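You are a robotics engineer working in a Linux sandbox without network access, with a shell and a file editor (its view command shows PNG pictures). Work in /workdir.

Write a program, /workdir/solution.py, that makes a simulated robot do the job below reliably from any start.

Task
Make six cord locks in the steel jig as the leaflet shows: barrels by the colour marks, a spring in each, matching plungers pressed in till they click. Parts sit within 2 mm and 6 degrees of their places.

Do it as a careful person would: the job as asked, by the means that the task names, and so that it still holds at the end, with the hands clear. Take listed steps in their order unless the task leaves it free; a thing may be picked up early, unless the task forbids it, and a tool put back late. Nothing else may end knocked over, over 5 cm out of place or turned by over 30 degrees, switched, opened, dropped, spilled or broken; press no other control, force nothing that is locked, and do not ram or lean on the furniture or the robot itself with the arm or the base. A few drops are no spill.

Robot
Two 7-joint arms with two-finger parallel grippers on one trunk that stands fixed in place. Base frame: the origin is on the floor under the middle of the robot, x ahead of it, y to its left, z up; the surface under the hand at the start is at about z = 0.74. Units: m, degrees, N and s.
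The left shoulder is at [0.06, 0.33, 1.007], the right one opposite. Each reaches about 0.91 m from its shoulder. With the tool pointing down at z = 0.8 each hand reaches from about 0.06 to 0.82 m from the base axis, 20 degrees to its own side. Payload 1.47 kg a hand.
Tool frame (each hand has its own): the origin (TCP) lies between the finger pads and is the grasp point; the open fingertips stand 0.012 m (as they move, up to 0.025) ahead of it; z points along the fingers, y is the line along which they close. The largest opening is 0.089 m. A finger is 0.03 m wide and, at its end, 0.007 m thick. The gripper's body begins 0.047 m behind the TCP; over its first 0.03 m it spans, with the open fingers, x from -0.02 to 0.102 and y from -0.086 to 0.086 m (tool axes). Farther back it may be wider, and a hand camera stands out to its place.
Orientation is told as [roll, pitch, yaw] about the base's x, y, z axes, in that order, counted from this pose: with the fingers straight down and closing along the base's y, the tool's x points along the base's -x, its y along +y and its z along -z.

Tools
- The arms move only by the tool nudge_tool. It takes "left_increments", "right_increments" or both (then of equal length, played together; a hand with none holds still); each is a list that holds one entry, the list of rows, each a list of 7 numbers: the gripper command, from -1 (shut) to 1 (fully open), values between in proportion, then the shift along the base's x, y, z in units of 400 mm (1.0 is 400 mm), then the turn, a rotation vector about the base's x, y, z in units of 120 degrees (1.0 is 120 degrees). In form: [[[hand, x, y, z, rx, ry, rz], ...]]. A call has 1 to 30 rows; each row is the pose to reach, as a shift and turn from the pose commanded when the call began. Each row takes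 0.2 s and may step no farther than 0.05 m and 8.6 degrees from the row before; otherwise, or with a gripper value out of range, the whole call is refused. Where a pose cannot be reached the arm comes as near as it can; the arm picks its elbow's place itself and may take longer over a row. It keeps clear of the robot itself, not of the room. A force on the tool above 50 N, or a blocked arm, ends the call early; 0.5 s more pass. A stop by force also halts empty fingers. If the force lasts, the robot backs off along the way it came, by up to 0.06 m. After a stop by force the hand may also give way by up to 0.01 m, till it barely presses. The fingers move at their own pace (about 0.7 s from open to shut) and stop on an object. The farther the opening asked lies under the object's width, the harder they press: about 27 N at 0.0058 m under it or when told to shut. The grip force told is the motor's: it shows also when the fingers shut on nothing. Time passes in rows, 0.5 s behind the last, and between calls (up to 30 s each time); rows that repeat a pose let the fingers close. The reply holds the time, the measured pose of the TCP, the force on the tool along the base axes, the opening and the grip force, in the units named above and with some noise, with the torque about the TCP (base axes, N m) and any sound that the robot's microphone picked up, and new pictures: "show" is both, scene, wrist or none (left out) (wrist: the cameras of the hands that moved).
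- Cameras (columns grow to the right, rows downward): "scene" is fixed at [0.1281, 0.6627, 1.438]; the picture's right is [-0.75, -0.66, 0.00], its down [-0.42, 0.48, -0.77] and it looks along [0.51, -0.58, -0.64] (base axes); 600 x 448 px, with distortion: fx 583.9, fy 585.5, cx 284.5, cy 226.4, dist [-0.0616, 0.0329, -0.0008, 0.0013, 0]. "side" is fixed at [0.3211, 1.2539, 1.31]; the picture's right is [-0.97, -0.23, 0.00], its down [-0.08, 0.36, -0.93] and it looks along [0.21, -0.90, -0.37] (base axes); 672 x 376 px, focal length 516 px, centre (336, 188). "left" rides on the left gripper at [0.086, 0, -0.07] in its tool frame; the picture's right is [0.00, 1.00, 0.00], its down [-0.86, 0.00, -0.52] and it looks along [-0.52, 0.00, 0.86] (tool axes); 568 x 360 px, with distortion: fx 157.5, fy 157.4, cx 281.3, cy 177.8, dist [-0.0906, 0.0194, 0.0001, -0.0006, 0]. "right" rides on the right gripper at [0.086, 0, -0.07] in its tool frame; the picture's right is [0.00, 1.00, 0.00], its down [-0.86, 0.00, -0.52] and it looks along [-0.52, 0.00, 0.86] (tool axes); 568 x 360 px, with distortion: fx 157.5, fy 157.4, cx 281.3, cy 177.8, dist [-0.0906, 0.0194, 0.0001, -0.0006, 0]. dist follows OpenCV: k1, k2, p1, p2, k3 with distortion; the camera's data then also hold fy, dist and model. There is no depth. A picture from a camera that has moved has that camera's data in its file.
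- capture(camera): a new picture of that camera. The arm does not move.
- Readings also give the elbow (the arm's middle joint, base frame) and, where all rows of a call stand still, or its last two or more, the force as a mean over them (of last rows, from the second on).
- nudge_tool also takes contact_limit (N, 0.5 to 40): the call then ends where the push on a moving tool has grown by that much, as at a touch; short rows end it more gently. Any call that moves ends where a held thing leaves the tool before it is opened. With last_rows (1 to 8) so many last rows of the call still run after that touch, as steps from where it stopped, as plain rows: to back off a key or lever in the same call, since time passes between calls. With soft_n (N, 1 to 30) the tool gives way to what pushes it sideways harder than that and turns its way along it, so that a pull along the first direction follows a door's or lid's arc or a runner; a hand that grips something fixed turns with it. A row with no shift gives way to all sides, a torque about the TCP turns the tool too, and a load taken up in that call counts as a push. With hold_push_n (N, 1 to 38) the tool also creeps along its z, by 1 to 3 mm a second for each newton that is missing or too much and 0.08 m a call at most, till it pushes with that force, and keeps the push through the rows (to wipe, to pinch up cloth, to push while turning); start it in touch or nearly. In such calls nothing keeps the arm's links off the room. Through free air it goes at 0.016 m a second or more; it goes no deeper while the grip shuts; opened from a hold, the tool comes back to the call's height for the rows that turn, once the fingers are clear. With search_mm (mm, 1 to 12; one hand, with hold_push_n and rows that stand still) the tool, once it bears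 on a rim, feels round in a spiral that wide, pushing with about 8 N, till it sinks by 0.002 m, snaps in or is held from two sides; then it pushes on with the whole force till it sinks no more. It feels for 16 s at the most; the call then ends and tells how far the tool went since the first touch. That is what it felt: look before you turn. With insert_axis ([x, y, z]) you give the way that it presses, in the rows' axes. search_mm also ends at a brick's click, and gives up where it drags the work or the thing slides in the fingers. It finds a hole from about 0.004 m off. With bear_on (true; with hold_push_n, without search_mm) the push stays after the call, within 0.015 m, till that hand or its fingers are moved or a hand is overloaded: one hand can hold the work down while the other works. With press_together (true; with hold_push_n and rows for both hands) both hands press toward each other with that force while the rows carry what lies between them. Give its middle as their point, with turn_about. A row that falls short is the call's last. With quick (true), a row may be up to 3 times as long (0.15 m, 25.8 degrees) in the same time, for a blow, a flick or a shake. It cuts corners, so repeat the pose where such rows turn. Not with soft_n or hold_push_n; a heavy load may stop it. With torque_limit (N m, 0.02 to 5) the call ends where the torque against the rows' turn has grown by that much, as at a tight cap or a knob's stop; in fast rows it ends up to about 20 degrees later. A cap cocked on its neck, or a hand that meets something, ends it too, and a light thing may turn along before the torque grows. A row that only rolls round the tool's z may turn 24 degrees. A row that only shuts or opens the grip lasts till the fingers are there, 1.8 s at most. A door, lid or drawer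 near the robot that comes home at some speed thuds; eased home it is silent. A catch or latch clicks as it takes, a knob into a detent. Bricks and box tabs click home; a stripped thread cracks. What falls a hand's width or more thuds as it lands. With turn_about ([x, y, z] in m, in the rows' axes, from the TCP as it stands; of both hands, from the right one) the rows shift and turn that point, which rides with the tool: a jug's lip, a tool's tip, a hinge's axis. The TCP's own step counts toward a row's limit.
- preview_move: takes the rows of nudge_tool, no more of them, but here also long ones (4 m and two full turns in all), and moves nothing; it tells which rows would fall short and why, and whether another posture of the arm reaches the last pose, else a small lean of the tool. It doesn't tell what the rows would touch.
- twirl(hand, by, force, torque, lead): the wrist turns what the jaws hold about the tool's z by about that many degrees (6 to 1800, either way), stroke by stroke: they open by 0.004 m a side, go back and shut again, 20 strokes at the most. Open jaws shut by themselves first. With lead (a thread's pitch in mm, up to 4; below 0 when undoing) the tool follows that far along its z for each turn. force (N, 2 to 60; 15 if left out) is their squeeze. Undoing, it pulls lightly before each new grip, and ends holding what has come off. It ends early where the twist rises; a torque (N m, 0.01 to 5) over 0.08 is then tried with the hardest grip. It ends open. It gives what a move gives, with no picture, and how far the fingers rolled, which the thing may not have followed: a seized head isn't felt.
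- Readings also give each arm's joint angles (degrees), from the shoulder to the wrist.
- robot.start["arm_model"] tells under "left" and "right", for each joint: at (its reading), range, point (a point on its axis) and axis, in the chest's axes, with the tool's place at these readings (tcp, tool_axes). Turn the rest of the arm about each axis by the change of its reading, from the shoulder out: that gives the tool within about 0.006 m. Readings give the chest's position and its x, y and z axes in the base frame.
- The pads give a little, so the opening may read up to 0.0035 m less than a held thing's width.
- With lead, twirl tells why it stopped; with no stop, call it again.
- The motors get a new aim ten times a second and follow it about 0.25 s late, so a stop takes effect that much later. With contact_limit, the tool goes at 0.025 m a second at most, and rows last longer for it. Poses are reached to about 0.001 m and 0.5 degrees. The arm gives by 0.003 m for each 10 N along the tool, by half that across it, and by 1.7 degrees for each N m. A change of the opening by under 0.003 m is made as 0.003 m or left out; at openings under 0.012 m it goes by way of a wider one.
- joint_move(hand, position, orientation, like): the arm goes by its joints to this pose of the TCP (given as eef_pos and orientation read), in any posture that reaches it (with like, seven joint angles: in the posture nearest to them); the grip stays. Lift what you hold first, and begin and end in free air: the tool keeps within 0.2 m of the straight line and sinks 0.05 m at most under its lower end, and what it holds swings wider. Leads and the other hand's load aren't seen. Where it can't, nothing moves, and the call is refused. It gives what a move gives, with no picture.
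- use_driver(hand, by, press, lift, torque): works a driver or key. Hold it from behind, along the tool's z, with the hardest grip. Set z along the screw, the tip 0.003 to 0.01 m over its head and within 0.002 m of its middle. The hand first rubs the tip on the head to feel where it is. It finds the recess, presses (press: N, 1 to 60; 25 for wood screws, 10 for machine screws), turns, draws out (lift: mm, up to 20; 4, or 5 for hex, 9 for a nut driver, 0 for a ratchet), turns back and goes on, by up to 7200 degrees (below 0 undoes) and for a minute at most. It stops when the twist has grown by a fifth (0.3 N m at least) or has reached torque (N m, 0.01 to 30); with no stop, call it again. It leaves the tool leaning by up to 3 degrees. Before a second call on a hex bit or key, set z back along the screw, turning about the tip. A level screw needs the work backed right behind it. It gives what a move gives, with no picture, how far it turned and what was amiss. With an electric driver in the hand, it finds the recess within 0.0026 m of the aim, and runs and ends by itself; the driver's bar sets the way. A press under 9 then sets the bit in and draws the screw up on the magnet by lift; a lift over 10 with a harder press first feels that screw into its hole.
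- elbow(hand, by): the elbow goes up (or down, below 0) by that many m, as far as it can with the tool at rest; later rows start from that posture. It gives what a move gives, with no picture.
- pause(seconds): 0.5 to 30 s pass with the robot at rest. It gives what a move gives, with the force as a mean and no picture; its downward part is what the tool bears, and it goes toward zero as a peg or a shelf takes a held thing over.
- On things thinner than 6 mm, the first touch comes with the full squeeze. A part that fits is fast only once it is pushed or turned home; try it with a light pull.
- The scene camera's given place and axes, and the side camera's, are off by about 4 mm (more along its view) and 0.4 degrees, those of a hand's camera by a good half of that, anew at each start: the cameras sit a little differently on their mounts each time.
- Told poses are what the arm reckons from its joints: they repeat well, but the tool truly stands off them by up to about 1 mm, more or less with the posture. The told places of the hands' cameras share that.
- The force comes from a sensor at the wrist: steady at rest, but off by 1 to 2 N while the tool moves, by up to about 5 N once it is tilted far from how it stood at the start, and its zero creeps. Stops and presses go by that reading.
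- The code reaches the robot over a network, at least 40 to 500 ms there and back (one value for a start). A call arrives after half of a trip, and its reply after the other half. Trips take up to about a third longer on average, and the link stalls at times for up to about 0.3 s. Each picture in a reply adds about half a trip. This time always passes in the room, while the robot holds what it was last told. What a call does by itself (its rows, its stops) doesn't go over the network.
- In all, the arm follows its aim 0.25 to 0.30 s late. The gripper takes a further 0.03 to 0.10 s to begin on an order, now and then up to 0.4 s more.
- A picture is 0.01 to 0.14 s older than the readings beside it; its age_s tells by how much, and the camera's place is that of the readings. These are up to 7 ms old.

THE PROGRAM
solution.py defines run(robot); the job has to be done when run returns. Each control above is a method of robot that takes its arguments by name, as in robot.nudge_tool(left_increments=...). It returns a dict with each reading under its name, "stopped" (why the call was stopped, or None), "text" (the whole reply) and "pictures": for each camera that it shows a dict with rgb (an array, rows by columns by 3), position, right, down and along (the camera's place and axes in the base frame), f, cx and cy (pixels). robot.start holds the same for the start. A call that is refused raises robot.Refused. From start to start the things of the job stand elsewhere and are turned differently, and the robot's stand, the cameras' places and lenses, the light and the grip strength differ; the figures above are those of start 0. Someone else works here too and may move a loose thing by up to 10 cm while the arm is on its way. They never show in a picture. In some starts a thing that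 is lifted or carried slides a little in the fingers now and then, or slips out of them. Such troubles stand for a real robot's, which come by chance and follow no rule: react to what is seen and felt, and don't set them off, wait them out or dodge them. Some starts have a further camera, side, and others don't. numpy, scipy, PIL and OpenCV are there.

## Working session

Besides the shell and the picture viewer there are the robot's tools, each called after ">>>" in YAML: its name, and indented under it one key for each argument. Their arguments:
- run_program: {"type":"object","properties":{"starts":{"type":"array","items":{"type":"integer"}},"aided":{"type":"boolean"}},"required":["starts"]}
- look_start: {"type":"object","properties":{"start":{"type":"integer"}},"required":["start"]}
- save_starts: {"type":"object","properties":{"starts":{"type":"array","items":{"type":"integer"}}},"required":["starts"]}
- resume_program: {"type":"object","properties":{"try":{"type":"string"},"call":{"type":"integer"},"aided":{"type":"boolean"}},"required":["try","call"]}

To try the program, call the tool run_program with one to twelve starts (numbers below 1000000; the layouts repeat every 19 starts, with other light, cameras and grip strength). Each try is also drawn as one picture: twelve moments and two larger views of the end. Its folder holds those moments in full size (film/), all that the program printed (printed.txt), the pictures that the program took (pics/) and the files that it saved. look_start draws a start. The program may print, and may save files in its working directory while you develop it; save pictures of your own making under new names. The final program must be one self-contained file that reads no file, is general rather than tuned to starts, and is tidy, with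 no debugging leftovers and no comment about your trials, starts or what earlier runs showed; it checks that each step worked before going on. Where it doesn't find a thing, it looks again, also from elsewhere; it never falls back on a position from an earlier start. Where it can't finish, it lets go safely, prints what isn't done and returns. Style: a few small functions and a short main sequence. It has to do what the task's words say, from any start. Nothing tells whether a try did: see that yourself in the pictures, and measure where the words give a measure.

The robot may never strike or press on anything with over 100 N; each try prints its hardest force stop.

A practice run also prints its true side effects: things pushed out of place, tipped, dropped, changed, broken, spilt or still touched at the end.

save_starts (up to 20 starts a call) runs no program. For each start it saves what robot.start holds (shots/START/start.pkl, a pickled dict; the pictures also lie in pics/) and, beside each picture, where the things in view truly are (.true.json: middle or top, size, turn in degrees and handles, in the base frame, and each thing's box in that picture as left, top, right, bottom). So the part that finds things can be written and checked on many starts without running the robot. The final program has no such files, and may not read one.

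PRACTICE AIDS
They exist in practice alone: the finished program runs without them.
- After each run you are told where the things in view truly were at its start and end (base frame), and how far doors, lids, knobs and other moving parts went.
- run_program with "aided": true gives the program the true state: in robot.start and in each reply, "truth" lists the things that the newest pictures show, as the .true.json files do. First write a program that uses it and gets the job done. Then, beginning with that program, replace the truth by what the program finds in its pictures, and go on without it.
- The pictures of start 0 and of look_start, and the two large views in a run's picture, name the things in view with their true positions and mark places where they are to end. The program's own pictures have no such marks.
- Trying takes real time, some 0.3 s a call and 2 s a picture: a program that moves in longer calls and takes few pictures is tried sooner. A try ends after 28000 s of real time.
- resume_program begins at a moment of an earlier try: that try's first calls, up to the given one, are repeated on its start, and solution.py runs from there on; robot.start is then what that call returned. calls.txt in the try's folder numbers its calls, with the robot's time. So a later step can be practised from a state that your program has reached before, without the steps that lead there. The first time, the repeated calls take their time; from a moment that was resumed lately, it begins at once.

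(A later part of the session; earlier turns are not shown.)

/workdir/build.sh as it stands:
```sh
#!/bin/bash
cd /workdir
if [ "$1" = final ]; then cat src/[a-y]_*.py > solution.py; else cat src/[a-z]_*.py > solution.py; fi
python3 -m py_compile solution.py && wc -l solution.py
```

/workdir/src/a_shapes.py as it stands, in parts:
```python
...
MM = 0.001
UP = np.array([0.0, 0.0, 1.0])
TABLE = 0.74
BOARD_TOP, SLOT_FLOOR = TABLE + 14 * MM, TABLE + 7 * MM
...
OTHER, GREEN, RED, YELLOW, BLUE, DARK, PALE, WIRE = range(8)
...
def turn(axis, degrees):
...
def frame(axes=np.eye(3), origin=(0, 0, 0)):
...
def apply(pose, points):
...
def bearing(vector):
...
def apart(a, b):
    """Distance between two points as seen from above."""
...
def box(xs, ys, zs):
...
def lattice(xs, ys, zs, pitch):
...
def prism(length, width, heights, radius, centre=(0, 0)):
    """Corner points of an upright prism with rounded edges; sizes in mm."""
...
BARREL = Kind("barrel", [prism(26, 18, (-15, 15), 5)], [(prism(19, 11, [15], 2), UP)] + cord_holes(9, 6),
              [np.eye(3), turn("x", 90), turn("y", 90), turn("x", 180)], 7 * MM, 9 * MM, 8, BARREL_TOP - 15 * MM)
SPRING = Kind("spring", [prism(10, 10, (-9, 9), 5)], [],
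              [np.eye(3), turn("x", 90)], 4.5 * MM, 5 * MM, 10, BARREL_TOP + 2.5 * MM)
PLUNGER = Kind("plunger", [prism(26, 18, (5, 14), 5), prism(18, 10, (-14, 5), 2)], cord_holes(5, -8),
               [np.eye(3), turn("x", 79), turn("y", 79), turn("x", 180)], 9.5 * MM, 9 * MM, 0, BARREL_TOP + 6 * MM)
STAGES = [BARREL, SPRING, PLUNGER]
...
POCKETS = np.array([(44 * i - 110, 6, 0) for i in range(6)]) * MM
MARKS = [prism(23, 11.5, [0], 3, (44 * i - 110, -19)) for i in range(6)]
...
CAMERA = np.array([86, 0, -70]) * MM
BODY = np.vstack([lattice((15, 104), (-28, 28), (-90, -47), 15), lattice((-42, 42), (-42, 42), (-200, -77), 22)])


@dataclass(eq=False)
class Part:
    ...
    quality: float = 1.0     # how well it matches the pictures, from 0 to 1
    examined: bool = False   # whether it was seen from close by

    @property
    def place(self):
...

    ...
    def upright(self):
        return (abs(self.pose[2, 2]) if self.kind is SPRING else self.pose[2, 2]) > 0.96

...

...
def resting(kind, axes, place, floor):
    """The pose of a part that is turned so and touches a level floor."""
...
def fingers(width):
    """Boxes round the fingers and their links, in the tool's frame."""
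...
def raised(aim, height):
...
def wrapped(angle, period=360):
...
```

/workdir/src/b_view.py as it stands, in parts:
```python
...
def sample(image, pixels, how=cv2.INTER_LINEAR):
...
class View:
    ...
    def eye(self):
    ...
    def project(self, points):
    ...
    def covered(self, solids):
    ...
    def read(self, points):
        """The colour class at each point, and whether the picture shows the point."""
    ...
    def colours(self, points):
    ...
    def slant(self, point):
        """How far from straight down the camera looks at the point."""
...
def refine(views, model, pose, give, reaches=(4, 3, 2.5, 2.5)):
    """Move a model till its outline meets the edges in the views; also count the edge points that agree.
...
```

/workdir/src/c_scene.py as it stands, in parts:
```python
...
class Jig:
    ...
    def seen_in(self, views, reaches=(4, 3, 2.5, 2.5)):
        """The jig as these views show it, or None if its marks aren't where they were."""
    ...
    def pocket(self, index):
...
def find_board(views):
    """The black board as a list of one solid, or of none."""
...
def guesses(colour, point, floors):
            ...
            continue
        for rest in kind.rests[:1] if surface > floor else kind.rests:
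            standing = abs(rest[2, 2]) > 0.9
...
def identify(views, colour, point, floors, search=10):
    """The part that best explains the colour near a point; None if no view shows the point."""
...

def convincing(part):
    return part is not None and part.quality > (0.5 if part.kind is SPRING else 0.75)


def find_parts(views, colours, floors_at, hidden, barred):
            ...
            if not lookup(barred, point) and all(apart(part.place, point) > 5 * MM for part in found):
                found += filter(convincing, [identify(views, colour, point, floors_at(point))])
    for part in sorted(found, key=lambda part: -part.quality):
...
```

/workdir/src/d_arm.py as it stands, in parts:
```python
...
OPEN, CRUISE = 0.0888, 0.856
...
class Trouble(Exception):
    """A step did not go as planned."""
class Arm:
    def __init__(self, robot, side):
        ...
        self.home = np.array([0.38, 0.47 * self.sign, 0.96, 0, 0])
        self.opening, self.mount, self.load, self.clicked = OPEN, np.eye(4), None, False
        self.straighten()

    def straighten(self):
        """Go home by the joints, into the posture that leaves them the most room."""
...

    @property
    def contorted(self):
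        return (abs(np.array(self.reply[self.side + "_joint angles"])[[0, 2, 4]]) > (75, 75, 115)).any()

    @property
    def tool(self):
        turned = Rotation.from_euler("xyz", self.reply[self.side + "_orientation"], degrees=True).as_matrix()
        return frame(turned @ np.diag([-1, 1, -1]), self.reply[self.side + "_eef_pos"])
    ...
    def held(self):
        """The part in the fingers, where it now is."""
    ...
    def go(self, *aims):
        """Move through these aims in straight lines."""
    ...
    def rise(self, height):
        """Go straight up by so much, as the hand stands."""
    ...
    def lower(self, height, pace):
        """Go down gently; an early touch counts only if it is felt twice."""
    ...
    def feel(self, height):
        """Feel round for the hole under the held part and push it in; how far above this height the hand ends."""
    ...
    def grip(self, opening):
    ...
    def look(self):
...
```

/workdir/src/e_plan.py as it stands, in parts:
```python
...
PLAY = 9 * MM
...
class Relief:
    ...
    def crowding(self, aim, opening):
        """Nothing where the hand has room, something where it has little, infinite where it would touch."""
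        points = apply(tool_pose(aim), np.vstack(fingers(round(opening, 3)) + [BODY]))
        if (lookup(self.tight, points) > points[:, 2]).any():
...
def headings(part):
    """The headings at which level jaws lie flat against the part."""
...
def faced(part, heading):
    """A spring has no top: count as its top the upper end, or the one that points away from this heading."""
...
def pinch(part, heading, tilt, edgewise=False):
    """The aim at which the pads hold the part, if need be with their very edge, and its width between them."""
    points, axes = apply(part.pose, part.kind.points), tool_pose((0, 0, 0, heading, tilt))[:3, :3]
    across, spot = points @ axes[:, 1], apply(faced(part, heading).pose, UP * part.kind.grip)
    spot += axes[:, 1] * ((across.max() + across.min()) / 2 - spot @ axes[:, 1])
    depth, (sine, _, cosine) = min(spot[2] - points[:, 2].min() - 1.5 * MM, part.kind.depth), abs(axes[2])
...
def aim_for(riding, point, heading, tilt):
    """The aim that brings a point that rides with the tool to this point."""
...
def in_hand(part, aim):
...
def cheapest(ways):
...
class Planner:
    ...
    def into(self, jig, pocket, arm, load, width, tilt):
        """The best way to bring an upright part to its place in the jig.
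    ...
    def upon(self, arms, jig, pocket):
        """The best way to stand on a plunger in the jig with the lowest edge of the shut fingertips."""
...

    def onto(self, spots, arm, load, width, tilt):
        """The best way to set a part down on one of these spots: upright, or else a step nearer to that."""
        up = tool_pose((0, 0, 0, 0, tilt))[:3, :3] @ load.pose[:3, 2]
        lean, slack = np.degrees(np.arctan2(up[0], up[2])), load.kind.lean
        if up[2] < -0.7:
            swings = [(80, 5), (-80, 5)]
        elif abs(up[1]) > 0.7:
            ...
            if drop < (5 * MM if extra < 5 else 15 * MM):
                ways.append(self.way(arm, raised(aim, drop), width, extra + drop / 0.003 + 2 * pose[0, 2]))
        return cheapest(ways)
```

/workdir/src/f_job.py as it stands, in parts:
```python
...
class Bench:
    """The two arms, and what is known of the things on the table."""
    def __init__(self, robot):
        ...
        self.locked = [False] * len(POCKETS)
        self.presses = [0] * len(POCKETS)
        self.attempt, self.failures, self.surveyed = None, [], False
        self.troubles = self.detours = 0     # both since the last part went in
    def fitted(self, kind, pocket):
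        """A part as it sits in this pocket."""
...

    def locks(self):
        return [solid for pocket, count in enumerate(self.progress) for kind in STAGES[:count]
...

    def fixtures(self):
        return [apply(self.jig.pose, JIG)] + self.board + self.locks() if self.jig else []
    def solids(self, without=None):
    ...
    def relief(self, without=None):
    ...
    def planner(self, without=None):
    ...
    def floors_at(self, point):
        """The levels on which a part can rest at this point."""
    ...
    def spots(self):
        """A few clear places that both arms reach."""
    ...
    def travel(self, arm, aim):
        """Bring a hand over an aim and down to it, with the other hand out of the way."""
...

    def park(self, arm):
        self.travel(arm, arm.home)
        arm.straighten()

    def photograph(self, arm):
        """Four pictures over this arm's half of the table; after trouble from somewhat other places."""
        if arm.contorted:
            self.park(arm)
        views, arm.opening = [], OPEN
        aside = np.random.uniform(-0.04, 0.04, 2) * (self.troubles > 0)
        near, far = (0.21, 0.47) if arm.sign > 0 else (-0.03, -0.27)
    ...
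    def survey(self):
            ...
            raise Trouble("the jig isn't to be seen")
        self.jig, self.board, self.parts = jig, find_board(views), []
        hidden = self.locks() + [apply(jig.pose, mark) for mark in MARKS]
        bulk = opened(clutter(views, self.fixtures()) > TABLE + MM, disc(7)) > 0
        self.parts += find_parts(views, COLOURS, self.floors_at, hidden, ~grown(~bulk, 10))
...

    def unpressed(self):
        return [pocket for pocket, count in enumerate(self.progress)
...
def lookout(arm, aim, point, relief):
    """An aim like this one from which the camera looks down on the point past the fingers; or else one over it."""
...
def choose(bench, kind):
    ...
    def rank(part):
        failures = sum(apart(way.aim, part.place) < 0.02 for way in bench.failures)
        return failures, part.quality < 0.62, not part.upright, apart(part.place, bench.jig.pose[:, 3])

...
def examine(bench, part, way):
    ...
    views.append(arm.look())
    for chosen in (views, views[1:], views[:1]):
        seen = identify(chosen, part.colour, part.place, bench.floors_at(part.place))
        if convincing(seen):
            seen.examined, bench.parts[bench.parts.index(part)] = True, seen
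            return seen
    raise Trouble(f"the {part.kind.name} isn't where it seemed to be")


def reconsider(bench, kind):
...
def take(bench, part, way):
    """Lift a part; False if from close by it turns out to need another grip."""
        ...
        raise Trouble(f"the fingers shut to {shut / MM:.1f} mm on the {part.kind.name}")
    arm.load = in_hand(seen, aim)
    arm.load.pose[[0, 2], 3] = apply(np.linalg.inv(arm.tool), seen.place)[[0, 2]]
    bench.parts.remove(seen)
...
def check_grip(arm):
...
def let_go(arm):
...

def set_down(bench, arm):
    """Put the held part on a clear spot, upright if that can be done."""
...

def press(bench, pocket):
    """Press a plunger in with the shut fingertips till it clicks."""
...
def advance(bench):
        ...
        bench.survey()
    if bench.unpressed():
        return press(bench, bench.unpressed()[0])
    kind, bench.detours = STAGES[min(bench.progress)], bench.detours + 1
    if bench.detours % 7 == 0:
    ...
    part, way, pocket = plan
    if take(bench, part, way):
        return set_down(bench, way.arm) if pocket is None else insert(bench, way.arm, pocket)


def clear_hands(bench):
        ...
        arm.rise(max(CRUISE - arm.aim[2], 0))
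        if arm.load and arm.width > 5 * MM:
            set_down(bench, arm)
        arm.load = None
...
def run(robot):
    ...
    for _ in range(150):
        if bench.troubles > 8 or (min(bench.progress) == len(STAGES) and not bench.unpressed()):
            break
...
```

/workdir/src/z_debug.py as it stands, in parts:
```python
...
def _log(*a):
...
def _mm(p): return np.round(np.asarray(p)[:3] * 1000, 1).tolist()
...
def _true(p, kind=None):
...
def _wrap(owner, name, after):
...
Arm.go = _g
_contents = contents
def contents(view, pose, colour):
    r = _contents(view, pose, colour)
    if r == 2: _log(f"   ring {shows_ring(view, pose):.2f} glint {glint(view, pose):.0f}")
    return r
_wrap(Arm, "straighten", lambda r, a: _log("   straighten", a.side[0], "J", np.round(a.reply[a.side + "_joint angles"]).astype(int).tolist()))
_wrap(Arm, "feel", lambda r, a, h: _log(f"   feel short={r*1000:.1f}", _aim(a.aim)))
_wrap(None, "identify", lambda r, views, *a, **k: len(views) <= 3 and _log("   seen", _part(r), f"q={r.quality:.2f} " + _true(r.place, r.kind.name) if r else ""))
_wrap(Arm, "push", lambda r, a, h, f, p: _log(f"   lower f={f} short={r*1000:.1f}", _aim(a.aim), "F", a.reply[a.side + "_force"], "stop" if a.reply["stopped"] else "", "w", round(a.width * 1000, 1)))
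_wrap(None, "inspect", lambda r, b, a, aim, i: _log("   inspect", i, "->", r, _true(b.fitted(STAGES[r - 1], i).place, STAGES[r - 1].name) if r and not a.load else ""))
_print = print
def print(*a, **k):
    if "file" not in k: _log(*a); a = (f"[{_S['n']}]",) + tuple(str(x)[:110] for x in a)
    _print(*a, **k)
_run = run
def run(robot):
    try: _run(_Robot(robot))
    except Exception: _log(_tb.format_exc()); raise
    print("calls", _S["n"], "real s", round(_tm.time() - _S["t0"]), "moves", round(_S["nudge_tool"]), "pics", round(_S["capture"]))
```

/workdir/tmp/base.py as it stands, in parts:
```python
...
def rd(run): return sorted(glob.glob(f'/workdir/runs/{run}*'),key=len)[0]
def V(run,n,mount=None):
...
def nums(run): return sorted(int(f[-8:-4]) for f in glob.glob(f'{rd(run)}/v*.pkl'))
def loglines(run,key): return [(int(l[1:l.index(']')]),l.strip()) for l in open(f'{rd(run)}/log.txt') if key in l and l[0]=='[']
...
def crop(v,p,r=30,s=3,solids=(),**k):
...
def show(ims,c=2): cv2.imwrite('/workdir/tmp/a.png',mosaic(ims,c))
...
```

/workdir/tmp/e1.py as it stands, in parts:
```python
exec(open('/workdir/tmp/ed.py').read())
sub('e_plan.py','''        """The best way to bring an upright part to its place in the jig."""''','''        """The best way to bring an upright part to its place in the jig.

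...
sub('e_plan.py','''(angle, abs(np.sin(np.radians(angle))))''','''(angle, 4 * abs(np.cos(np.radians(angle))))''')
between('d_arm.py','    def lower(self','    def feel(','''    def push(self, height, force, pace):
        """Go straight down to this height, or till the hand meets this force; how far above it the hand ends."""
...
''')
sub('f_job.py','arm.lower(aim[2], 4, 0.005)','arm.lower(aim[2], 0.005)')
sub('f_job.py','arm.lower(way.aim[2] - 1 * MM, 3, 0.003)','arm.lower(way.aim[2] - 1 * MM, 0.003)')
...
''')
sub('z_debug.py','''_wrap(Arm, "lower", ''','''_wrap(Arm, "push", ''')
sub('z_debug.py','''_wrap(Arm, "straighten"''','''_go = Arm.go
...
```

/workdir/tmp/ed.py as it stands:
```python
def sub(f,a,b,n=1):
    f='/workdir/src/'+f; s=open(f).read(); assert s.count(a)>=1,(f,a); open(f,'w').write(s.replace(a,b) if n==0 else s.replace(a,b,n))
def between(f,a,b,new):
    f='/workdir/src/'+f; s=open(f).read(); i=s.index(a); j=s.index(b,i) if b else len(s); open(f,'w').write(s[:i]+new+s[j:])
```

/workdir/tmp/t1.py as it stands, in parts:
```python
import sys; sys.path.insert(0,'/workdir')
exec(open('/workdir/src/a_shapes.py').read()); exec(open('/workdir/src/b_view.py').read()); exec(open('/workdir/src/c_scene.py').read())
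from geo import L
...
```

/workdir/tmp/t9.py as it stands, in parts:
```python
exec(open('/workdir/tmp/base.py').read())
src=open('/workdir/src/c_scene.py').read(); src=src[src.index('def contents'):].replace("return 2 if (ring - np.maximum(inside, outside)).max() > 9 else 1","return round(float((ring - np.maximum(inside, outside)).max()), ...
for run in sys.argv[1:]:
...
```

View /workdir/runs/023_start2/film.png

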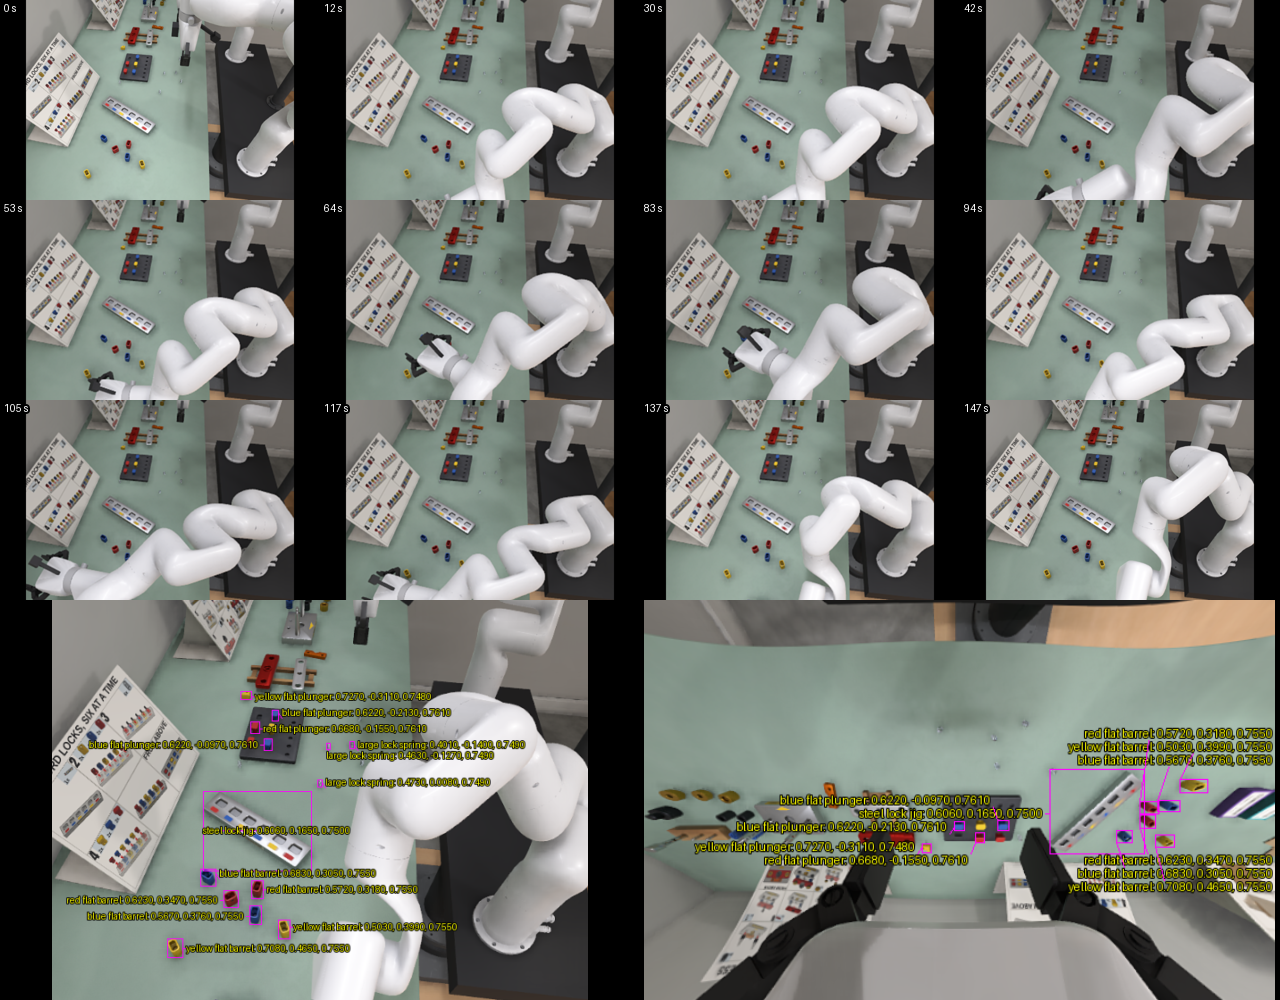

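```bash
cd /workdir && cat tmp/t27.py; cat tmp/t13.py; cat tmp/t14.py
```

```text
__name__='x'
exec(open('/workdir/tmp/t13.py').read())
last={}; c=0
for f in sorted(glob.glob('runs/010*/log.txt')):
    last={}; k=0
    for l in open(f):
        m=re.search(r'(go|straighten) (\w) (\[.*?\] )?J (\[.*?\])',l)
        if m:
            J=np.array(eval(m.group(4))); a=[int(x) for x in eval(m.group(3))] if m.group(3) else 'home'; p=last.get(m.group(2))
            if p and J[1]<-55 and p[1][1]>=-55 and k<3: print(f[9:16],m.group(2),p[0],p[1],'->',a,J); k+=1
            last[m.group(2)]=(a,J)
b,vs=resurvey('010_start17',655,[3,3,3,3,3,2]); b.failures=[]
class A(Arm):
    def __init__(s,side): s.side,s.sign=side,1 if side=='left' else -1; s.shoulder=np.array([0.06,0.33*s.sign,1.007]); s.aim=s.home=np.array([0.38,0.47*s.sign,0.96,0,0]); s.load=None; s.opening=0.03
b.arms=[A('right'),A('left')]
p=b.parts[0]; print(short(b),p.pose,b.board[0][:4],b.spots()); pl=b.planner(p)
for h in headings(p):
    print(round(h),[round(float(pl.way(b.arms[0],*pinch(p,h,t,True)).cost),1) for t in TILTS],pinch(p,h,0)[1])
c=cell_of(p.place).astype(int); print(np.int32((pl.relief.tight[c[1]-14:c[1]+15:2,c[0]-16:c[0]+17:2]-TABLE)*1000+.5)[::-1,::-1])
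exec(open('/workdir/tmp/base.py').read())
def surveyviews(run,n):
    ns=[k for k in nums(run) if k<=n][-8:]; vs=[V(run,k) for k in ns]
    out=[]
    for g in (vs[:4],vs[4:]):
        e=mount_error(g); out+=[V(run,v.n,v.m['mount']@e) for v in g]
    return out
def resurvey(run,n,progress):
    vs=surveyviews(run,n); b=Bench.__new__(Bench); b.progress=progress; b.arms=[0,1]; b.photograph=lambda a:vs[4*a:4*a+4]; b.survey(); return b,vs
def short(b): return "; ".join(f"{p.kind.name[0]}{p.colour}{'' if p.upright else 'L'}({p.place[0]*1000:.0f},{p.place[1]*1000:.0f})" for p in b.parts)
if __name__=='__main__':
    b,vs=resurvey('008_start17',177,[1,1,1,0,1,1]); print(short(b))
    p=np.array([0.77,0.196,0.749]); r=identify(vs,BLUE,p,(TABLE,)); print(r[0].kind.name,r[0].pose,r[1])
    vv=sorted(vs,key=lambda v:v.slant(p))[:2]
    ims=[crop(v,p,50,3,r[0].solids,lab=l) for v in vv for l in (False,True)]
    H=np.uint8(np.sqrt((b.relief().tight - TABLE).clip(0) / 0.3) * 255)[::-1, ::-1]
    ims.append(cv2.cvtColor(H[20:320,200:500],cv2.COLOR_GRAY2BGR))
    top=cv2.imread('tmp/b.png')[:906]
    im=mosaic(ims,5); top=cv2.resize(top,None,fx=.75,fy=.75,interpolation=cv2.INTER_AREA)
    out=np.zeros((top.shape[0]+im.shape[0],im.shape[1],3),np.uint8); out[:top.shape[0],:top.shape[1]]=top; out[top.shape[0]:]=im; cv2.imwrite('tmp/a.png',out)
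__name__='x'
exec(open('/workdir/tmp/t13.py').read())
def truths(vs):
    T={}
    for v in vs:
        for t in v.m['truth'] or []: T[(t['name'],tuple(t['centre']))]=t
    return list(T.values())
for arg in sys.argv[1:]:
    run,ks=arg.split(':'); S=loglines(run,'survey jig')
    for k in map(int,ks.split(',')):
        n,l=S[k]; prog=eval(l[l.index('progress')+9:l.index('{')]); t0=time.time()
        b,vs=resurvey(run,n,prog); T=truths(vs); o=[]
        sp=[t for t in T if 'spring' in t['name'] and t['centre'][2]<0.76]
        for t in sp:
            m=[p for p in b.parts if p.kind is SPRING and apart(p.place,t['centre'])<0.008]
            o.append(f"{m[0].quality:.2f}{'' if m[0].upright==(t['tilt']<5) else '!'}/{apart(m[0].place,t['centre'])*1000:.0f}" if m else f"MISS{t['centre'][:2]}")
        fp=[f"({p.place[0]*1000:.0f},{p.place[1]*1000:.0f}){p.quality:.2f}" for p in b.parts if p.kind is SPRING and all(apart(p.place,t['centre'])>=0.008 for t in sp)]
        col=[p for p in b.parts if p.kind is not SPRING]
        print(run,n,f'{time.time()-t0:.0f}s','b',sum(p.kind is BARREL for p in col)+sum(x>0 for x in prog),'p',sum(p.kind is PLUNGER for p in col)+sum(x>2 for x in prog),'qmin %.2f'%min(p.quality for p in col),'|',*o,'| FP',*fp,flush=True)
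```

```bash
cd /workdir && cp -r src tmp/src_021 && cat > tmp/e2.py <<'EOF'
exec(open('/workdir/tmp/ed.py').read())
# shapes
sub('a_shapes.py','''(-200, -77), 22)])
''','''(-200, -77), 22)])
WRIST = np.vstack([lattice((-76, -76), (-90, 90), (-247, -247), 12) + turn("y", -angle)[:, 2] * 60 * MM
                   for angle in range(0, 121, 10)])
''')
sub('a_shapes.py','''    examined: bool = False   # whether it was seen from close by
''','''    examined: bool = False   # whether it was seen from close by
    jammed: bool = False     # whether it is a barrel with a spring stuck aslant in it
''')
sub('a_shapes.py','''    @property
    def upright(self):''','''    @property
    def top(self):
        """The direction of the end that is to be turned up: a jammed barrel has to be emptied."""
        return self.pose[:3, 2] * (-1 if self.jammed else 1)

    @property
    def upright(self):''')
sub('a_shapes.py','''(abs(self.pose[2, 2]) if self.kind is SPRING else self.pose[2, 2]) > 0.96''','''(abs(self.top[2]) if self.kind is SPRING else self.top[2]) > 0.96''')
# scene
sub('c_scene.py','''kind.rests[:1] if surface > floor else kind.rests:''','''kind.rests[:1] if surface > floor else kind.rests[floor == BOARD_TOP:]:''')
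sub('c_scene.py','''def convincing(part):
    return part is not None and part.quality > (0.5 if part.kind is SPRING else 0.75)
''','''def likely(part):
    return part is not None and part.quality > (0.5 if part.kind is SPRING else 0.62)


def convincing(part):
    return likely(part) and (part.kind is SPRING or part.quality > 0.75)
''')
sub('c_scene.py','filter(convincing,','filter(likely,')
between('c_scene.py','def contents(',None,'''def contents(view, pose, colour):
    """What a view from above shows in the pocket with this pose: 0 nothing, 1 barrel, 2 with spring, 3 with plunger."""
    wall, bore = prism(22, 14, [20], 3), box((-6, -3, 0, 3, 6), (-2, 0, 2), [20])
    if (view.read(apply(pose, wall))[0] == colour).mean() < 0.3:
        return 0
    inner, outer = (view.colours(apply(pose, points)).mean() for points in (bore, wall))
    if (view.read(apply(pose, bore))[0] == colour).all() and inner > 0.85 * outer:
        return 3
    return 2 if glint(view, pose) > 23 else 1


def glint(view, pose):
    """How much brighter than most of a barrel's bore the brightest wire in it is."""
    grey = view.colours(apply(pose, lattice((-7, 7), (-3, 3), (13, 13), 0.5))).min(-1)
    return np.percentile(grey, 97) - np.median(grey)


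def shows_ring(view, pose):
    """Whether the spring in a barrel shows as a ring, as it does when it stands in its seat."""
    angles = np.radians(range(0, 360, 15))
    circle = np.c_[np.cos(angles), np.sin(angles), 0 * angles] * MM
    middles = lattice((-2.5, 2.5), (-2, 2), (10, 10), 0.5)[::2, None]
    inside, ring, outside = (view.colours(apply(pose, middles + radius * circle)).min(-1) for radius in (2, 4.3, 6.6))
    return (ring.mean(-1) - np.maximum(inside.mean(-1), outside.mean(-1))).max() > 0.32 * glint(view, pose)


def lean_of(view, pose, lock):
    """How far the colour of the parts in a pocket lies off their upright outline."""
    points = apply(pose, lattice((-22, 22), (-14, 14), (20, 20), 1))
    outline = np.uint8(view.covered([solid for part in lock for solid in part.solids]))
    due, shown = sample(outline, view.project(points), cv2.INTER_NEAREST) > 0, view.read(points)[0] == lock[0].colour
    return points[shown].mean(0) - points[due].mean(0)
''')
# plan
sub('e_plan.py','''np.vstack(fingers(round(opening, 3)) + [BODY]))''','''np.vstack(fingers(round(opening, 3)) + [BODY] + [WRIST] * int(aim[4] > 35)))''')
sub('e_plan.py','''    across, spot = points @ axes[:, 1], apply(faced(part, heading).pose, UP * part.kind.grip)
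''','''    across, end = points @ axes[:, 1], faced(part, heading).top
    spot = part.place + (UP if part.kind is BARREL and end[2] < -0.7 else end) * part.kind.grip
''')
sub('e_plan.py','''[:3, :3] @ load.pose[:3, 2]
''','''[:3, :3] @ load.top
''')
sub('e_plan.py','''swings = [(80, 5), (-80, 5)]''','''swings = [(80, 5), (-80, 5), (60, 6), (-60, 6)]''')
sub('e_plan.py','''2 * pose[0, 2]))''','''2 * axes[0] @ load.top))''')
sub('e_plan.py','''    def onto(self''','''    def around(self, arms, part, lean):
        """The best way to close the jaws on a part in the jig, along its lean if that can be done."""
        return cheapest(self.way(arm, *pinch(part, heading, tilt), 3 * abs(np.cos(np.radians(heading - bearing(lean)))))
                        for arm, heading, tilt in product(arms, headings(part), range(0, 31, 10)))

    def onto(self''')
# arm
sub('d_arm.py','''        self.opening, self.mount, self.load, self.clicked = OPEN, np.eye(4), None, False
''','''        self.opening, self.mount, self.clicked = OPEN, np.eye(4), False
        self.load, self.tilt = None, 0   # the held part in the tool's frame, and the tilt at which it was taken
''')
# job
sub('f_job.py','''        self.presses = [0] * len(POCKETS)
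''','''        self.presses, self.leans, self.checked = [0] * len(POCKETS), {}, set()
''')
between('f_job.py','    def locks(self)','    def fixtures','''    def lock(self, pocket):
        return [self.fitted(kind, pocket) for kind in STAGES[:self.progress[pocket]]]

    def locks(self):
        return [solid for pocket in range(len(POCKETS)) for part in self.lock(pocket) for solid in part.solids]

''')
between('f_job.py','    def park(self','    def photograph','''    def park(self, arm):
        """Bring a hand home, or as near to it as its posture lets it, and straighten the arm."""
        try:
            self.travel(arm, arm.home)
        except Trouble:
            if arm.reply["stopped"] or arm.aim[2] < CRUISE:
                raise
        arm.straighten()

''')
sub('f_job.py','''part.quality < 0.62, not part.upright''','''part.quality < (0.62 if kind is SPRING else 0.75), not part.upright''')
sub('f_job.py','''    for chosen in (views, views[1:], views[:1]):
        seen = identify(chosen, part.colour, part.place, bench.floors_at(part.place))
        if convincing(seen):
            seen.examined, bench.parts[bench.parts.index(part)] = True, seen
            return seen
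''','''    for chosen in (views, views[1:], views[:1]):
        seen = identify(chosen, part.colour, part.place, bench.floors_at(part.place))
        if convincing(seen):
            seen.examined, seen.jammed, bench.parts[bench.parts.index(part)] = True, part.jammed, seen
            return seen
        if seen and seen.quality < 0.1:
            break
''')
sub('f_job.py','''    arm.load = in_hand(seen, aim)
''','''    arm.load, arm.tilt = in_hand(seen, aim), tilt
''')
between('f_job.py','def set_down(','def press(','''def clear_spot(bench, arm):
    """The aim at which the held part rests on a clear spot."""
    check_grip(arm)
    way = bench.attempt = bench.planner().onto(bench.spots(), arm, arm.load, arm.width, arm.tilt)
    if way is None:
        raise Trouble("there is no clear spot to set the part down")
    return way.aim


def set_down(bench, arm):
    """Put the held part on a clear spot, upright if that can be done."""
    aim = clear_spot(bench, arm)
    bench.travel(arm, raised(aim, 0.03))
    check_grip(arm)
    arm.lower(aim[2] - 1 * MM, 0.003)
    part = replace(arm.held, surface=TABLE, examined=False)
    let_go(arm)
    bench.parts.append(part)


def pour(bench, arm):
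    """Turn the held barrel's mouth down close over the table, so that its spring slides out."""
    aim = raised(clear_spot(bench, arm), 0.015)
    bench.travel(arm, np.append(aim[:4], arm.tilt))
    arm.go(aim)
    arm.rise(0.015)
    bench.parts.append(Part(SPRING, WIRE, resting(SPRING, np.eye(3), arm.held.place, TABLE)))
    arm.load.jammed = bench.surveyed = False


def inspect(bench, arm, aim, pocket):
    """Look down on a pocket: find the jig afresh, and note how far its lock has come and what is amiss with it."""
    bench.travel(arm, lookout(arm, aim, bench.jig.pocket(pocket), bench.relief()))
    view = arm.look()
    jig = bench.jig.seen_in([view])
    if jig is None:
        raise Trouble("the jig is no longer where it was")
    bench.jig, pose = jig, frame(jig.pose[:3, :3], jig.pocket(pocket))
    count = contents(view, pose, jig.colours[pocket])
    bench.progress[pocket] = count and max(bench.progress[pocket], 1)
    lean = lean_of(view, pose, bench.lock(pocket)) if count else np.zeros(3)
    if np.linalg.norm(lean) > 2 * MM:
        bench.leans[pocket] = lean
        raise Trouble(f"the barrel leans in pocket {pocket + 1}")
    if count == 2 and not shows_ring(view, pose):
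        bench.progress[pocket] = 0
        bench.parts.append(replace(bench.fitted(BARREL, pocket), jammed=True))
        raise Trouble(f"the spring has jammed in pocket {pocket + 1}", "surveyed")
    bench.progress[pocket], bench.locked[pocket] = count, bench.locked[pocket] and count == len(STAGES)
    return count


def line_up(bench, arm, aim, pocket):
    """From close over a barrel, the aim that has it in the middle between the jaws."""
    barrel, jaws = bench.fitted(BARREL, pocket), arm.tool[:3, 1]
    pose, agreed = refine([arm.look()], barrel.model, barrel.pose, (2, 2, 0.01, 0.01, 0.01, 1), (4, 3, 2.5))
    aim = aim + (*jaws * ((pose[:3, 3] - barrel.place) @ jaws) * (agreed > 15), 0, 0)
    arm.go(raised(aim, 0.012))
    return aim


def sink(arm, aim, long_way):
    """Lower the held part into its hole, feeling for that if it lands on the rim."""
    kind = arm.load.kind
    beyond, rim = {BARREL: (3 * MM, 2 * MM), SPRING: (1 * MM, 2 * MM), PLUNGER: (3 * MM, 9 * MM)}[kind]
    short = arm.lower(aim[2] - beyond, 0.002) - beyond
    for _ in range(2):
        short = arm.feel(aim[2]) if short > rim else short
    if short > 3.5 * MM:
        raise Trouble(f"the {kind.name} stops {short / MM:.1f} mm short of its seat")
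    astray = (aim - arm.aim)[:3] @ long_way
    if kind is SPRING and abs(astray) > 0.7 * MM:
        arm.go(arm.aim + (*astray * long_way, 0, 0))


def insert(bench, arm, pocket):
    """Bring the held part to its place in the jig and let it go there."""
    check_grip(arm)
    kind, yaw = arm.load.kind, bearing(bench.jig.pose[:, 0])
    way = bench.attempt = bench.planner().into(bench.jig, pocket, arm, arm.load, arm.width, arm.tilt)
    if way is None:
        raise Trouble("the pocket can't be reached with this grip")
    if inspect(bench, arm, way.aim, pocket) != STAGES.index(kind):
        raise Trouble(f"pocket {pocket + 1} isn't ready for its {kind.name}")
    heading = way.aim[3] + wrapped(bearing(bench.jig.pose[:, 0]) - yaw)
    aim = aim_for(arm.load.place, np.append(bench.jig.pocket(pocket)[:2], kind.seat), heading, arm.tilt)
    bench.travel(arm, raised(aim, 0.022))
    aim = aim if kind is BARREL else line_up(bench, arm, aim, pocket)
    check_grip(arm)
    arm.clicked = False
    sink(arm, aim, bench.jig.pose[:3, 0])
    bench.progress[pocket], bench.locked[pocket] = STAGES.index(kind) + 1, kind is PLUNGER and arm.clicked
    let_go(arm)
    if inspect(bench, arm, aim, pocket) != STAGES.index(kind) + 1:
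        raise Trouble(f"the {kind.name} isn't to be seen in pocket {pocket + 1}")
    bench.failures = [way for way in bench.failures if apart(way.aim, aim) > 0.03]
    bench.detours = bench.troubles = 0


def reseat(bench, pocket):
    """Pinch the top of a lock that leans, and draw it over the middle of its pocket."""
    lean, top = bench.leans.pop(pocket), bench.lock(pocket)[2 * (bench.progress[pocket] == len(STAGES))]
    way = bench.attempt = bench.planner().around(bench.arms, top, lean)
    if way is None:
        raise Trouble(f"no hand can straighten the lock in pocket {pocket + 1}")
    arm = way.arm
    arm.opening = way.width + 1.5 * PLAY
    bench.travel(arm, way.aim + (*1.5 * lean[:2], 0.03, 0, 0))
    arm.lower(way.aim[2] + 4 * MM, 0.003)
    arm.grip(0)
    arm.go(np.array([*way.aim[:2], *arm.aim[2:]]))
    let_go(arm)
    inspect(bench, arm, way.aim, pocket)


def review(bench, pocket):
    """Have a last look at a finished lock."""
    bench.checked.add(pocket)
    way = bench.planner().upon(bench.arms, bench.jig, pocket)
    if way and inspect(bench, way.arm, way.aim, pocket) != len(STAGES):
        raise Trouble(f"the lock in pocket {pocket + 1} isn't whole")


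''')
sub('f_job.py','''    arm.go(raised(aim, 0.012))
''','''    arm.go(raised(aim, 0.02))
''')
sub('f_job.py','''    if bench.unpressed():
        return press(bench, bench.unpressed()[0])
''','''    if bench.leans:
        return reseat(bench, min(bench.leans))
    if bench.unpressed():
        return press(bench, bench.unpressed()[0])
    if min(bench.progress) == len(STAGES):
        return review(bench, min(set(range(len(POCKETS))) - bench.checked))
''')
sub('f_job.py','''    if take(bench, part, way):
        return set_down(bench, way.arm) if pocket is None else insert(bench, way.arm, pocket)
''','''    if not take(bench, part, way):
        return
    if pocket is not None:
        return insert(bench, way.arm, pocket)
    if part.jammed and abs(part.top[2]) < 0.7:
        pour(bench, way.arm)
    set_down(bench, way.arm)
''')
sub('f_job.py','''        if arm.load and arm.width > 5 * MM:
            set_down''','''        if arm.load and arm.contorted:
            bench.park(arm)
        if arm.load and arm.width > 5 * MM:
            set_down''')
sub('f_job.py','''        if bench.troubles > 8 or (min(bench.progress) == len(STAGES) and not bench.unpressed()):''','''        if bench.troubles > 8 or bench.finished():''')
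sub('f_job.py','''    def unpressed(self):''','''    def finished(self):
        return (min(self.progress) == len(STAGES) and len(self.checked) == len(POCKETS)
                and not self.unpressed() and not self.leans)

    def unpressed(self):''')
# a jammed barrel stays known through a survey
sub('f_job.py','''        bench.progress[pocket] = 0
        bench.parts.append(replace(bench.fitted(BARREL, pocket), jammed=True))
        raise Trouble(f"the spring has jammed in pocket {pocket + 1}", "surveyed")
''','''        bench.progress[pocket] = 0
        bench.parts.append(replace(bench.fitted(BARREL, pocket), jammed=True))
        raise Trouble(f"the spring has jammed in pocket {pocket + 1}")
''')
sub('f_job.py','''        self.jig, self.board, self.parts = jig, find_board(views), []
        hidden = self.locks() + [apply(jig.pose, mark) for mark in MARKS]
''','''        self.jig, self.board, self.parts = jig, find_board(views), [part for part in self.parts if part.jammed]
        hidden = self.locks() + [apply(jig.pose, mark) for mark in MARKS] + [part.solids[0] for part in self.parts]
''')
sub('f_job.py','''        if seen and seen.quality < 0.1:
            break
''','''        if seen and seen.quality < 0.1:
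            break
    bench.parts.remove(part)
''')
between('z_debug.py','_contents = contents','_wrap(Arm, "straighten"','''_wrap(None, "lean_of", lambda r, v, p, lock: np.linalg.norm(r) > 0.001 and _log("   lean", _mm(r)))
_wrap(None, "line_up", lambda r, b, a, aim, i: _log("   line_up", _mm(r - aim)))
''')
EOF
python3 tmp/e2.py && ./build.sh && cat > tmp/t33.py <<'EOF'
exec(open('/workdir/tmp/base.py').read())
out=[]
for run in sys.argv[1:]:
    L=[l.strip() for l in open(f'{rd(run)}/log.txt')]; sv=[l for l in L if 'survey jig' in l][0]
    a=re.search(r'jig (\[.*?\]) ([-0-9.]+) (\[.*?\])',sv); b=Bench.__new__(Bench); b.jig=Jig(frame(turn('z',float(a[2])),np.array(eval(a[1]))/1000),eval(a[3])); b.progress=[0]*6
    for l in L:
        m=re.match(r'\[(\d+)\] +inspect (\d) -> (\d)',l)
        if m:
            n,i,c=map(int,m.groups()); v=V(run,n); b.jig=b.jig.seen_in([v]); pose=frame(b.jig.pose[:3,:3],b.jig.pocket(i)); c2=contents(v,pose,b.jig.colours[i]); b.progress[i]=c2
            e=pose[:3,:3].T@lean_of(v,pose,b.lock(i))*1000 if c2 else np.zeros(3)
            T=[t for t in v.m['truth'] if 'barrel' in t['name'] and apart(t['centre'],pose[:3,3])<0.01]
            if c2: out.append((c2,e[0],e[1]))
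            if c2!=c or np.linalg.norm(e)>1.1 or (T and T[0]['tilt']>3): print(run,n,i,c,c2,e[:2],T[0]['tilt'] if T else None)
O=np.array(out)
for c in (1,2,3): print(c,(O[:,0]==c).sum(),np.median(O[O[:,0]==c,1:],0),np.percentile(abs(O[O[:,0]==c,1:]),95,0))
EOF
python3 tmp/t33.py $(cd runs; ls -d 021*)
```

```text
1385 solution.py
021_start0 493 5 2 2 [-4.46 -0.35] 0
021_start0 578 4 0 2 [-3.24 -0.47] 0
021_start17 477 0 3 3 [0.82 0.79] 0
021_start18 370 1 3 3 [-1.03 -0.47] 0
021_start18 391 2 3 3 [-1.08 -0.25] 0
021_start18 561 4 3 3 [-1.17 -0.38] 0
021_start22 261 1 3 3 [ 0.93 -0.62] 0
021_start25 300 0 2 2 [1.77 0.23] 28
021_start27 297 2 3 3 [0.42 1.07] 0
021_start27 395 5 3 3 [0.09 1.35] 0
021_start4 363 0 3 3 [1.06 0.78] 0
1 120 [-0.05  0.1 ] [0.59 0.51]
2 127 [-0.06  0.11] [0.69 0.53]
3 58 [0.11 0.06] [1.04 0.98]
```

```bash
cd /workdir && cat > tmp/t34.py <<'EOF'
exec(open('/workdir/tmp/base.py').read())
ims=[]
def bench(run):
    sv=loglines(run,'survey jig')[0][1]; a=re.search(r'jig (\[.*?\]) ([-0-9.]+) (\[.*?\])',sv); b=Bench.__new__(Bench); b.jig=Jig(frame(turn('z',float(a[2])),np.array(eval(a[1]))/1000),eval(a[3])); b.progress=[0]*6; return b
c10=[n for n in nums('021_start10') if n>323]; c10=sorted(c10,key=lambda n:V('021_start10',n).slant(np.array([.644,.205,.78])))[:2]
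for run,n,i,c in [('021_start25',300,0,2),('021_start25',258,0,2),('021_start10',c10[0],2,3),('021_start10',c10[1],2,3),('021_start27',395,5,3)]:
    b=bench(run); v=V(run,n); b.jig=b.jig.seen_in([v]); b.progress[i]=c; so=[s for p in b.lock(i) if p.kind is not SPRING for s in p.solids]
    pose=frame(b.jig.pose[:3,:3],b.jig.pocket(i)); print(n,lean_of(v,pose,b.lock(i))*1000)
    ims+= [crop(v,b.jig.pocket(i)+(0,0,.02),45,2,so)]
show(ims,5)
EOF
python3 tmp/t34.py
```

```text
300 [ 0.22 -1.63 -0.  ]
258 [-0.26  0.29  0.  ]
343 [ 7.1  -0.32  0.  ]
440 [ 1.52 -1.    0.  ]
395 [ 1.35 -0.09  0.  ]
```

View /workdir/tmp/a.png

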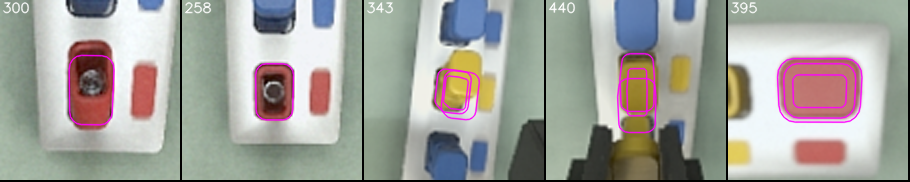

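```bash
cd /workdir && cat > tmp/e3.py <<'EOF'
exec(open('/workdir/tmp/ed.py').read())
between('c_scene.py','def lean_of(',None,'''def lean_of(view, pose, lock):
    """Where and how far the colour of the parts in a pocket sticks out of their upright outline."""
    grid = lattice((-22, 22), (-14, 14), (20, 20), 0.7)
    outline = np.uint8(view.covered([solid for part in lock for solid in part.solids]))
    due = sample(outline, view.project(apply(pose, grid)), cv2.INTER_NEAREST) > 0
    shown = view.read(apply(pose, grid))[0] == lock[0].colour
    low, high = np.percentile(grid[shown], (2, 98), 0) - np.percentile(grid[due], (2, 98), 0)
    return pose[:3, :3] @ (low.clip(max=0) + high.clip(min=0))
''')
sub('f_job.py','np.linalg.norm(lean) > 2 * MM','np.linalg.norm(lean) > 2.5 * MM')
sub('f_job.py','(*1.5 * lean[:2], 0.03, 0, 0)','(*lean[:2], 0.03, 0, 0)')
sub('z_debug.py','np.linalg.norm(r) > 0.001 ','np.linalg.norm(r) > 0.0015 ')
EOF
python3 tmp/e3.py; sed -i 's/np.linalg.norm(e)>1.1/np.linalg.norm(e)>1.5/' tmp/t33.py; python3 tmp/t33.py $(cd runs; ls -d 021*)
cat > tmp/exp6.py <<'EOF'

_init = Bench.__init__
def _i(self, robot): _init(self, robot); self.progress = [1] * 6
Bench.__init__ = _i
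_E = dict(jam={0, 3}, tilt={1: 0, 4: 90}, tilt3={2: 0})
_lu = line_up
def line_up(bench, arm, aim, pocket):
    aim = _lu(bench, arm, aim, pocket)
    if arm.load.kind is SPRING and pocket in _E["jam"]:
        _E["jam"].remove(pocket); aim = aim + (*(bench.jig.pose[:3, 0] * 0.004), 0, 0); arm.go(raised(aim, 0.02))
    return aim
_adv = advance
def _tip(bench, pocket, side):
    part = bench.fitted(BARREL, pocket); d = turn("z", side) @ bench.jig.pose[:3, 0]
    way = bench.planner().around(bench.arms, part, turn("z", 90) @ d); arm = way.arm
    arm.opening = way.width + PLAY; bench.travel(arm, raised(way.aim, 0.04)); arm.lower(way.aim[2] + 0.006, 0.005); arm.grip(0)
    arm.go(arm.aim + (*(d * 0.009 + UP * 0.004), 0, 0)); arm.lower(arm.aim[2] - 0.003, 0.002); let_go(arm)
    try: inspect(bench, arm, way.aim, pocket)
    finally: print("tipped", pocket, _true(part.place, "barrel")[-40:])
def advance(bench):
    for key, count in (("tilt", 2), ("tilt3", 3)):
        for pocket in list(_E[key]):
            if bench.surveyed and bench.progress[pocket] == count and not bench.unpressed(): return _tip(bench, pocket, _E[key].pop(pocket))
    return _adv(bench)
EOF
./build.sh && cat tmp/exp6.py >> solution.py
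```

```text
021_start0 493 5 2 2 [-9.78 -0.  ] 0
021_start0 578 4 0 2 [0. 0.] 0
021_start25 300 0 2 2 [2.79 0.  ] 28
1 120 [0. 0.] [0.   0.49]
2 127 [0. 0.] [0. 0.]
3 58 [0. 0.] [0. 0.]
1387 solution.py
```

>>> resume_program:
  try: "010_start2"
  call: 117
  aided: true

```text
start 2: the program ran to its end; ended at 1466 s after 724 calls; force stops 0; side effects: none; picture: runs/024_start2/film.png
truly, at the start (base frame, m): steel lock jig middle [0.606, 0.165, 0.75], turned 151.0 degrees; red flat barrel middle [0.623, 0.347, 0.755], turned -141.0 degrees; blue flat barrel middle [0.567, 0.376, 0.755], turned -91.0 degrees; large lock spring middle [0.473, 0.008, 0.749], turned -175.0 degrees; yellow flat barrel middle [0.503, 0.399, 0.755], turned 119.0 degrees; large lock spring middle [0.463, -0.127, 0.749], turned 93.0 degrees; blue flat barrel middle [0.683, 0.305, 0.755], turned -24.0 degrees; large lock spring middle [0.37, -0.079, 0.749], turned -72.0 degrees; yellow flat barrel middle [0.708, 0.465, 0.755], turned 129.0 degrees; large lock spring middle [0.401, -0.14, 0.749], turned -7.0 degrees; red flat barrel middle [0.572, 0.318, 0.755], turned -97.0 degrees; large lock spring middle [0.385, -0.252, 0.749], turned 36.0 degrees; red flat plunger middle [0.668, -0.155, 0.761], turned -90.0 degrees; blue flat plunger middle [0.622, -0.097, 0.761], turned -90.0 degrees; yellow flat plunger middle [0.727, -0.311, 0.748], turned 180.0 degrees; blue flat plunger middle [0.622, -0.213, 0.761], turned -90.0 degrees
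truly, at the end (base frame, m): steel lock jig middle [0.606, 0.165, 0.75], turned 151.0 degrees; red flat barrel middle [0.507, 0.213, 0.765], turned 151.0 degrees; blue flat barrel middle [0.584, 0.171, 0.765], turned -28.0 degrees; large lock spring middle [0.437, 0.023, 0.75], turned 72.0 degrees; yellow flat barrel middle [0.623, 0.149, 0.765], turned 151.0 degrees; large lock spring middle [0.463, -0.127, 0.749], turned 93.0 degrees; blue flat barrel middle [0.661, 0.129, 0.765], turned -29.0 degrees; large lock spring middle [0.37, -0.079, 0.749], turned -72.0 degrees; yellow flat barrel middle [0.545, 0.192, 0.765], turned 151.0 degrees; large lock spring middle [0.401, -0.14, 0.749], turned -7.0 degrees; red flat barrel middle [0.44, 0.023, 0.753], turned -66.0 degrees; large lock spring middle [0.385, -0.252, 0.749], turned 36.0 degrees; red flat plunger middle [0.668, -0.155, 0.761], turned -90.0 degrees; blue flat plunger middle [0.622, -0.097, 0.761], turned -90.0 degrees; yellow flat plunger middle [0.727, -0.311, 0.748], turned 180.0 degrees; blue flat plunger middle [0.622, -0.213, 0.761], turned -90.0 degrees
[41] Trouble: the spring has jammed in pocket 1
[150] Trouble: no barrel gets any nearer to the jig
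[246] Trouble: no barrel gets any nearer to the jig
[334] Trouble: no barrel gets any nearer to the jig
[428] Trouble: no barrel gets any nearer to the jig
[524] Trouble: no barrel gets any nearer to the jig
[618] Trouble: no barrel gets any nearer to the jig
[664] Trouble: no barrel gets any nearer to the jig
[720] Trouble: no barrel gets any nearer to the jig
[724] Not done: pocket 1 lacks its barrel, spring, plunger
[724] Not done: pocket 2 lacks its spring, plunger
[724] Not done: pocket 3 lacks its spring, plunger
[724] Not done: pocket 4 lacks its spring, plunger
[724] Not done: pocket 5 lacks its spring, plunger
[724] Not done: pocket 6 lacks its spring, plunger
[724] 0 of 6 cord locks are made.
[724] calls 724 real s 1251 moves 918 pics 101
```

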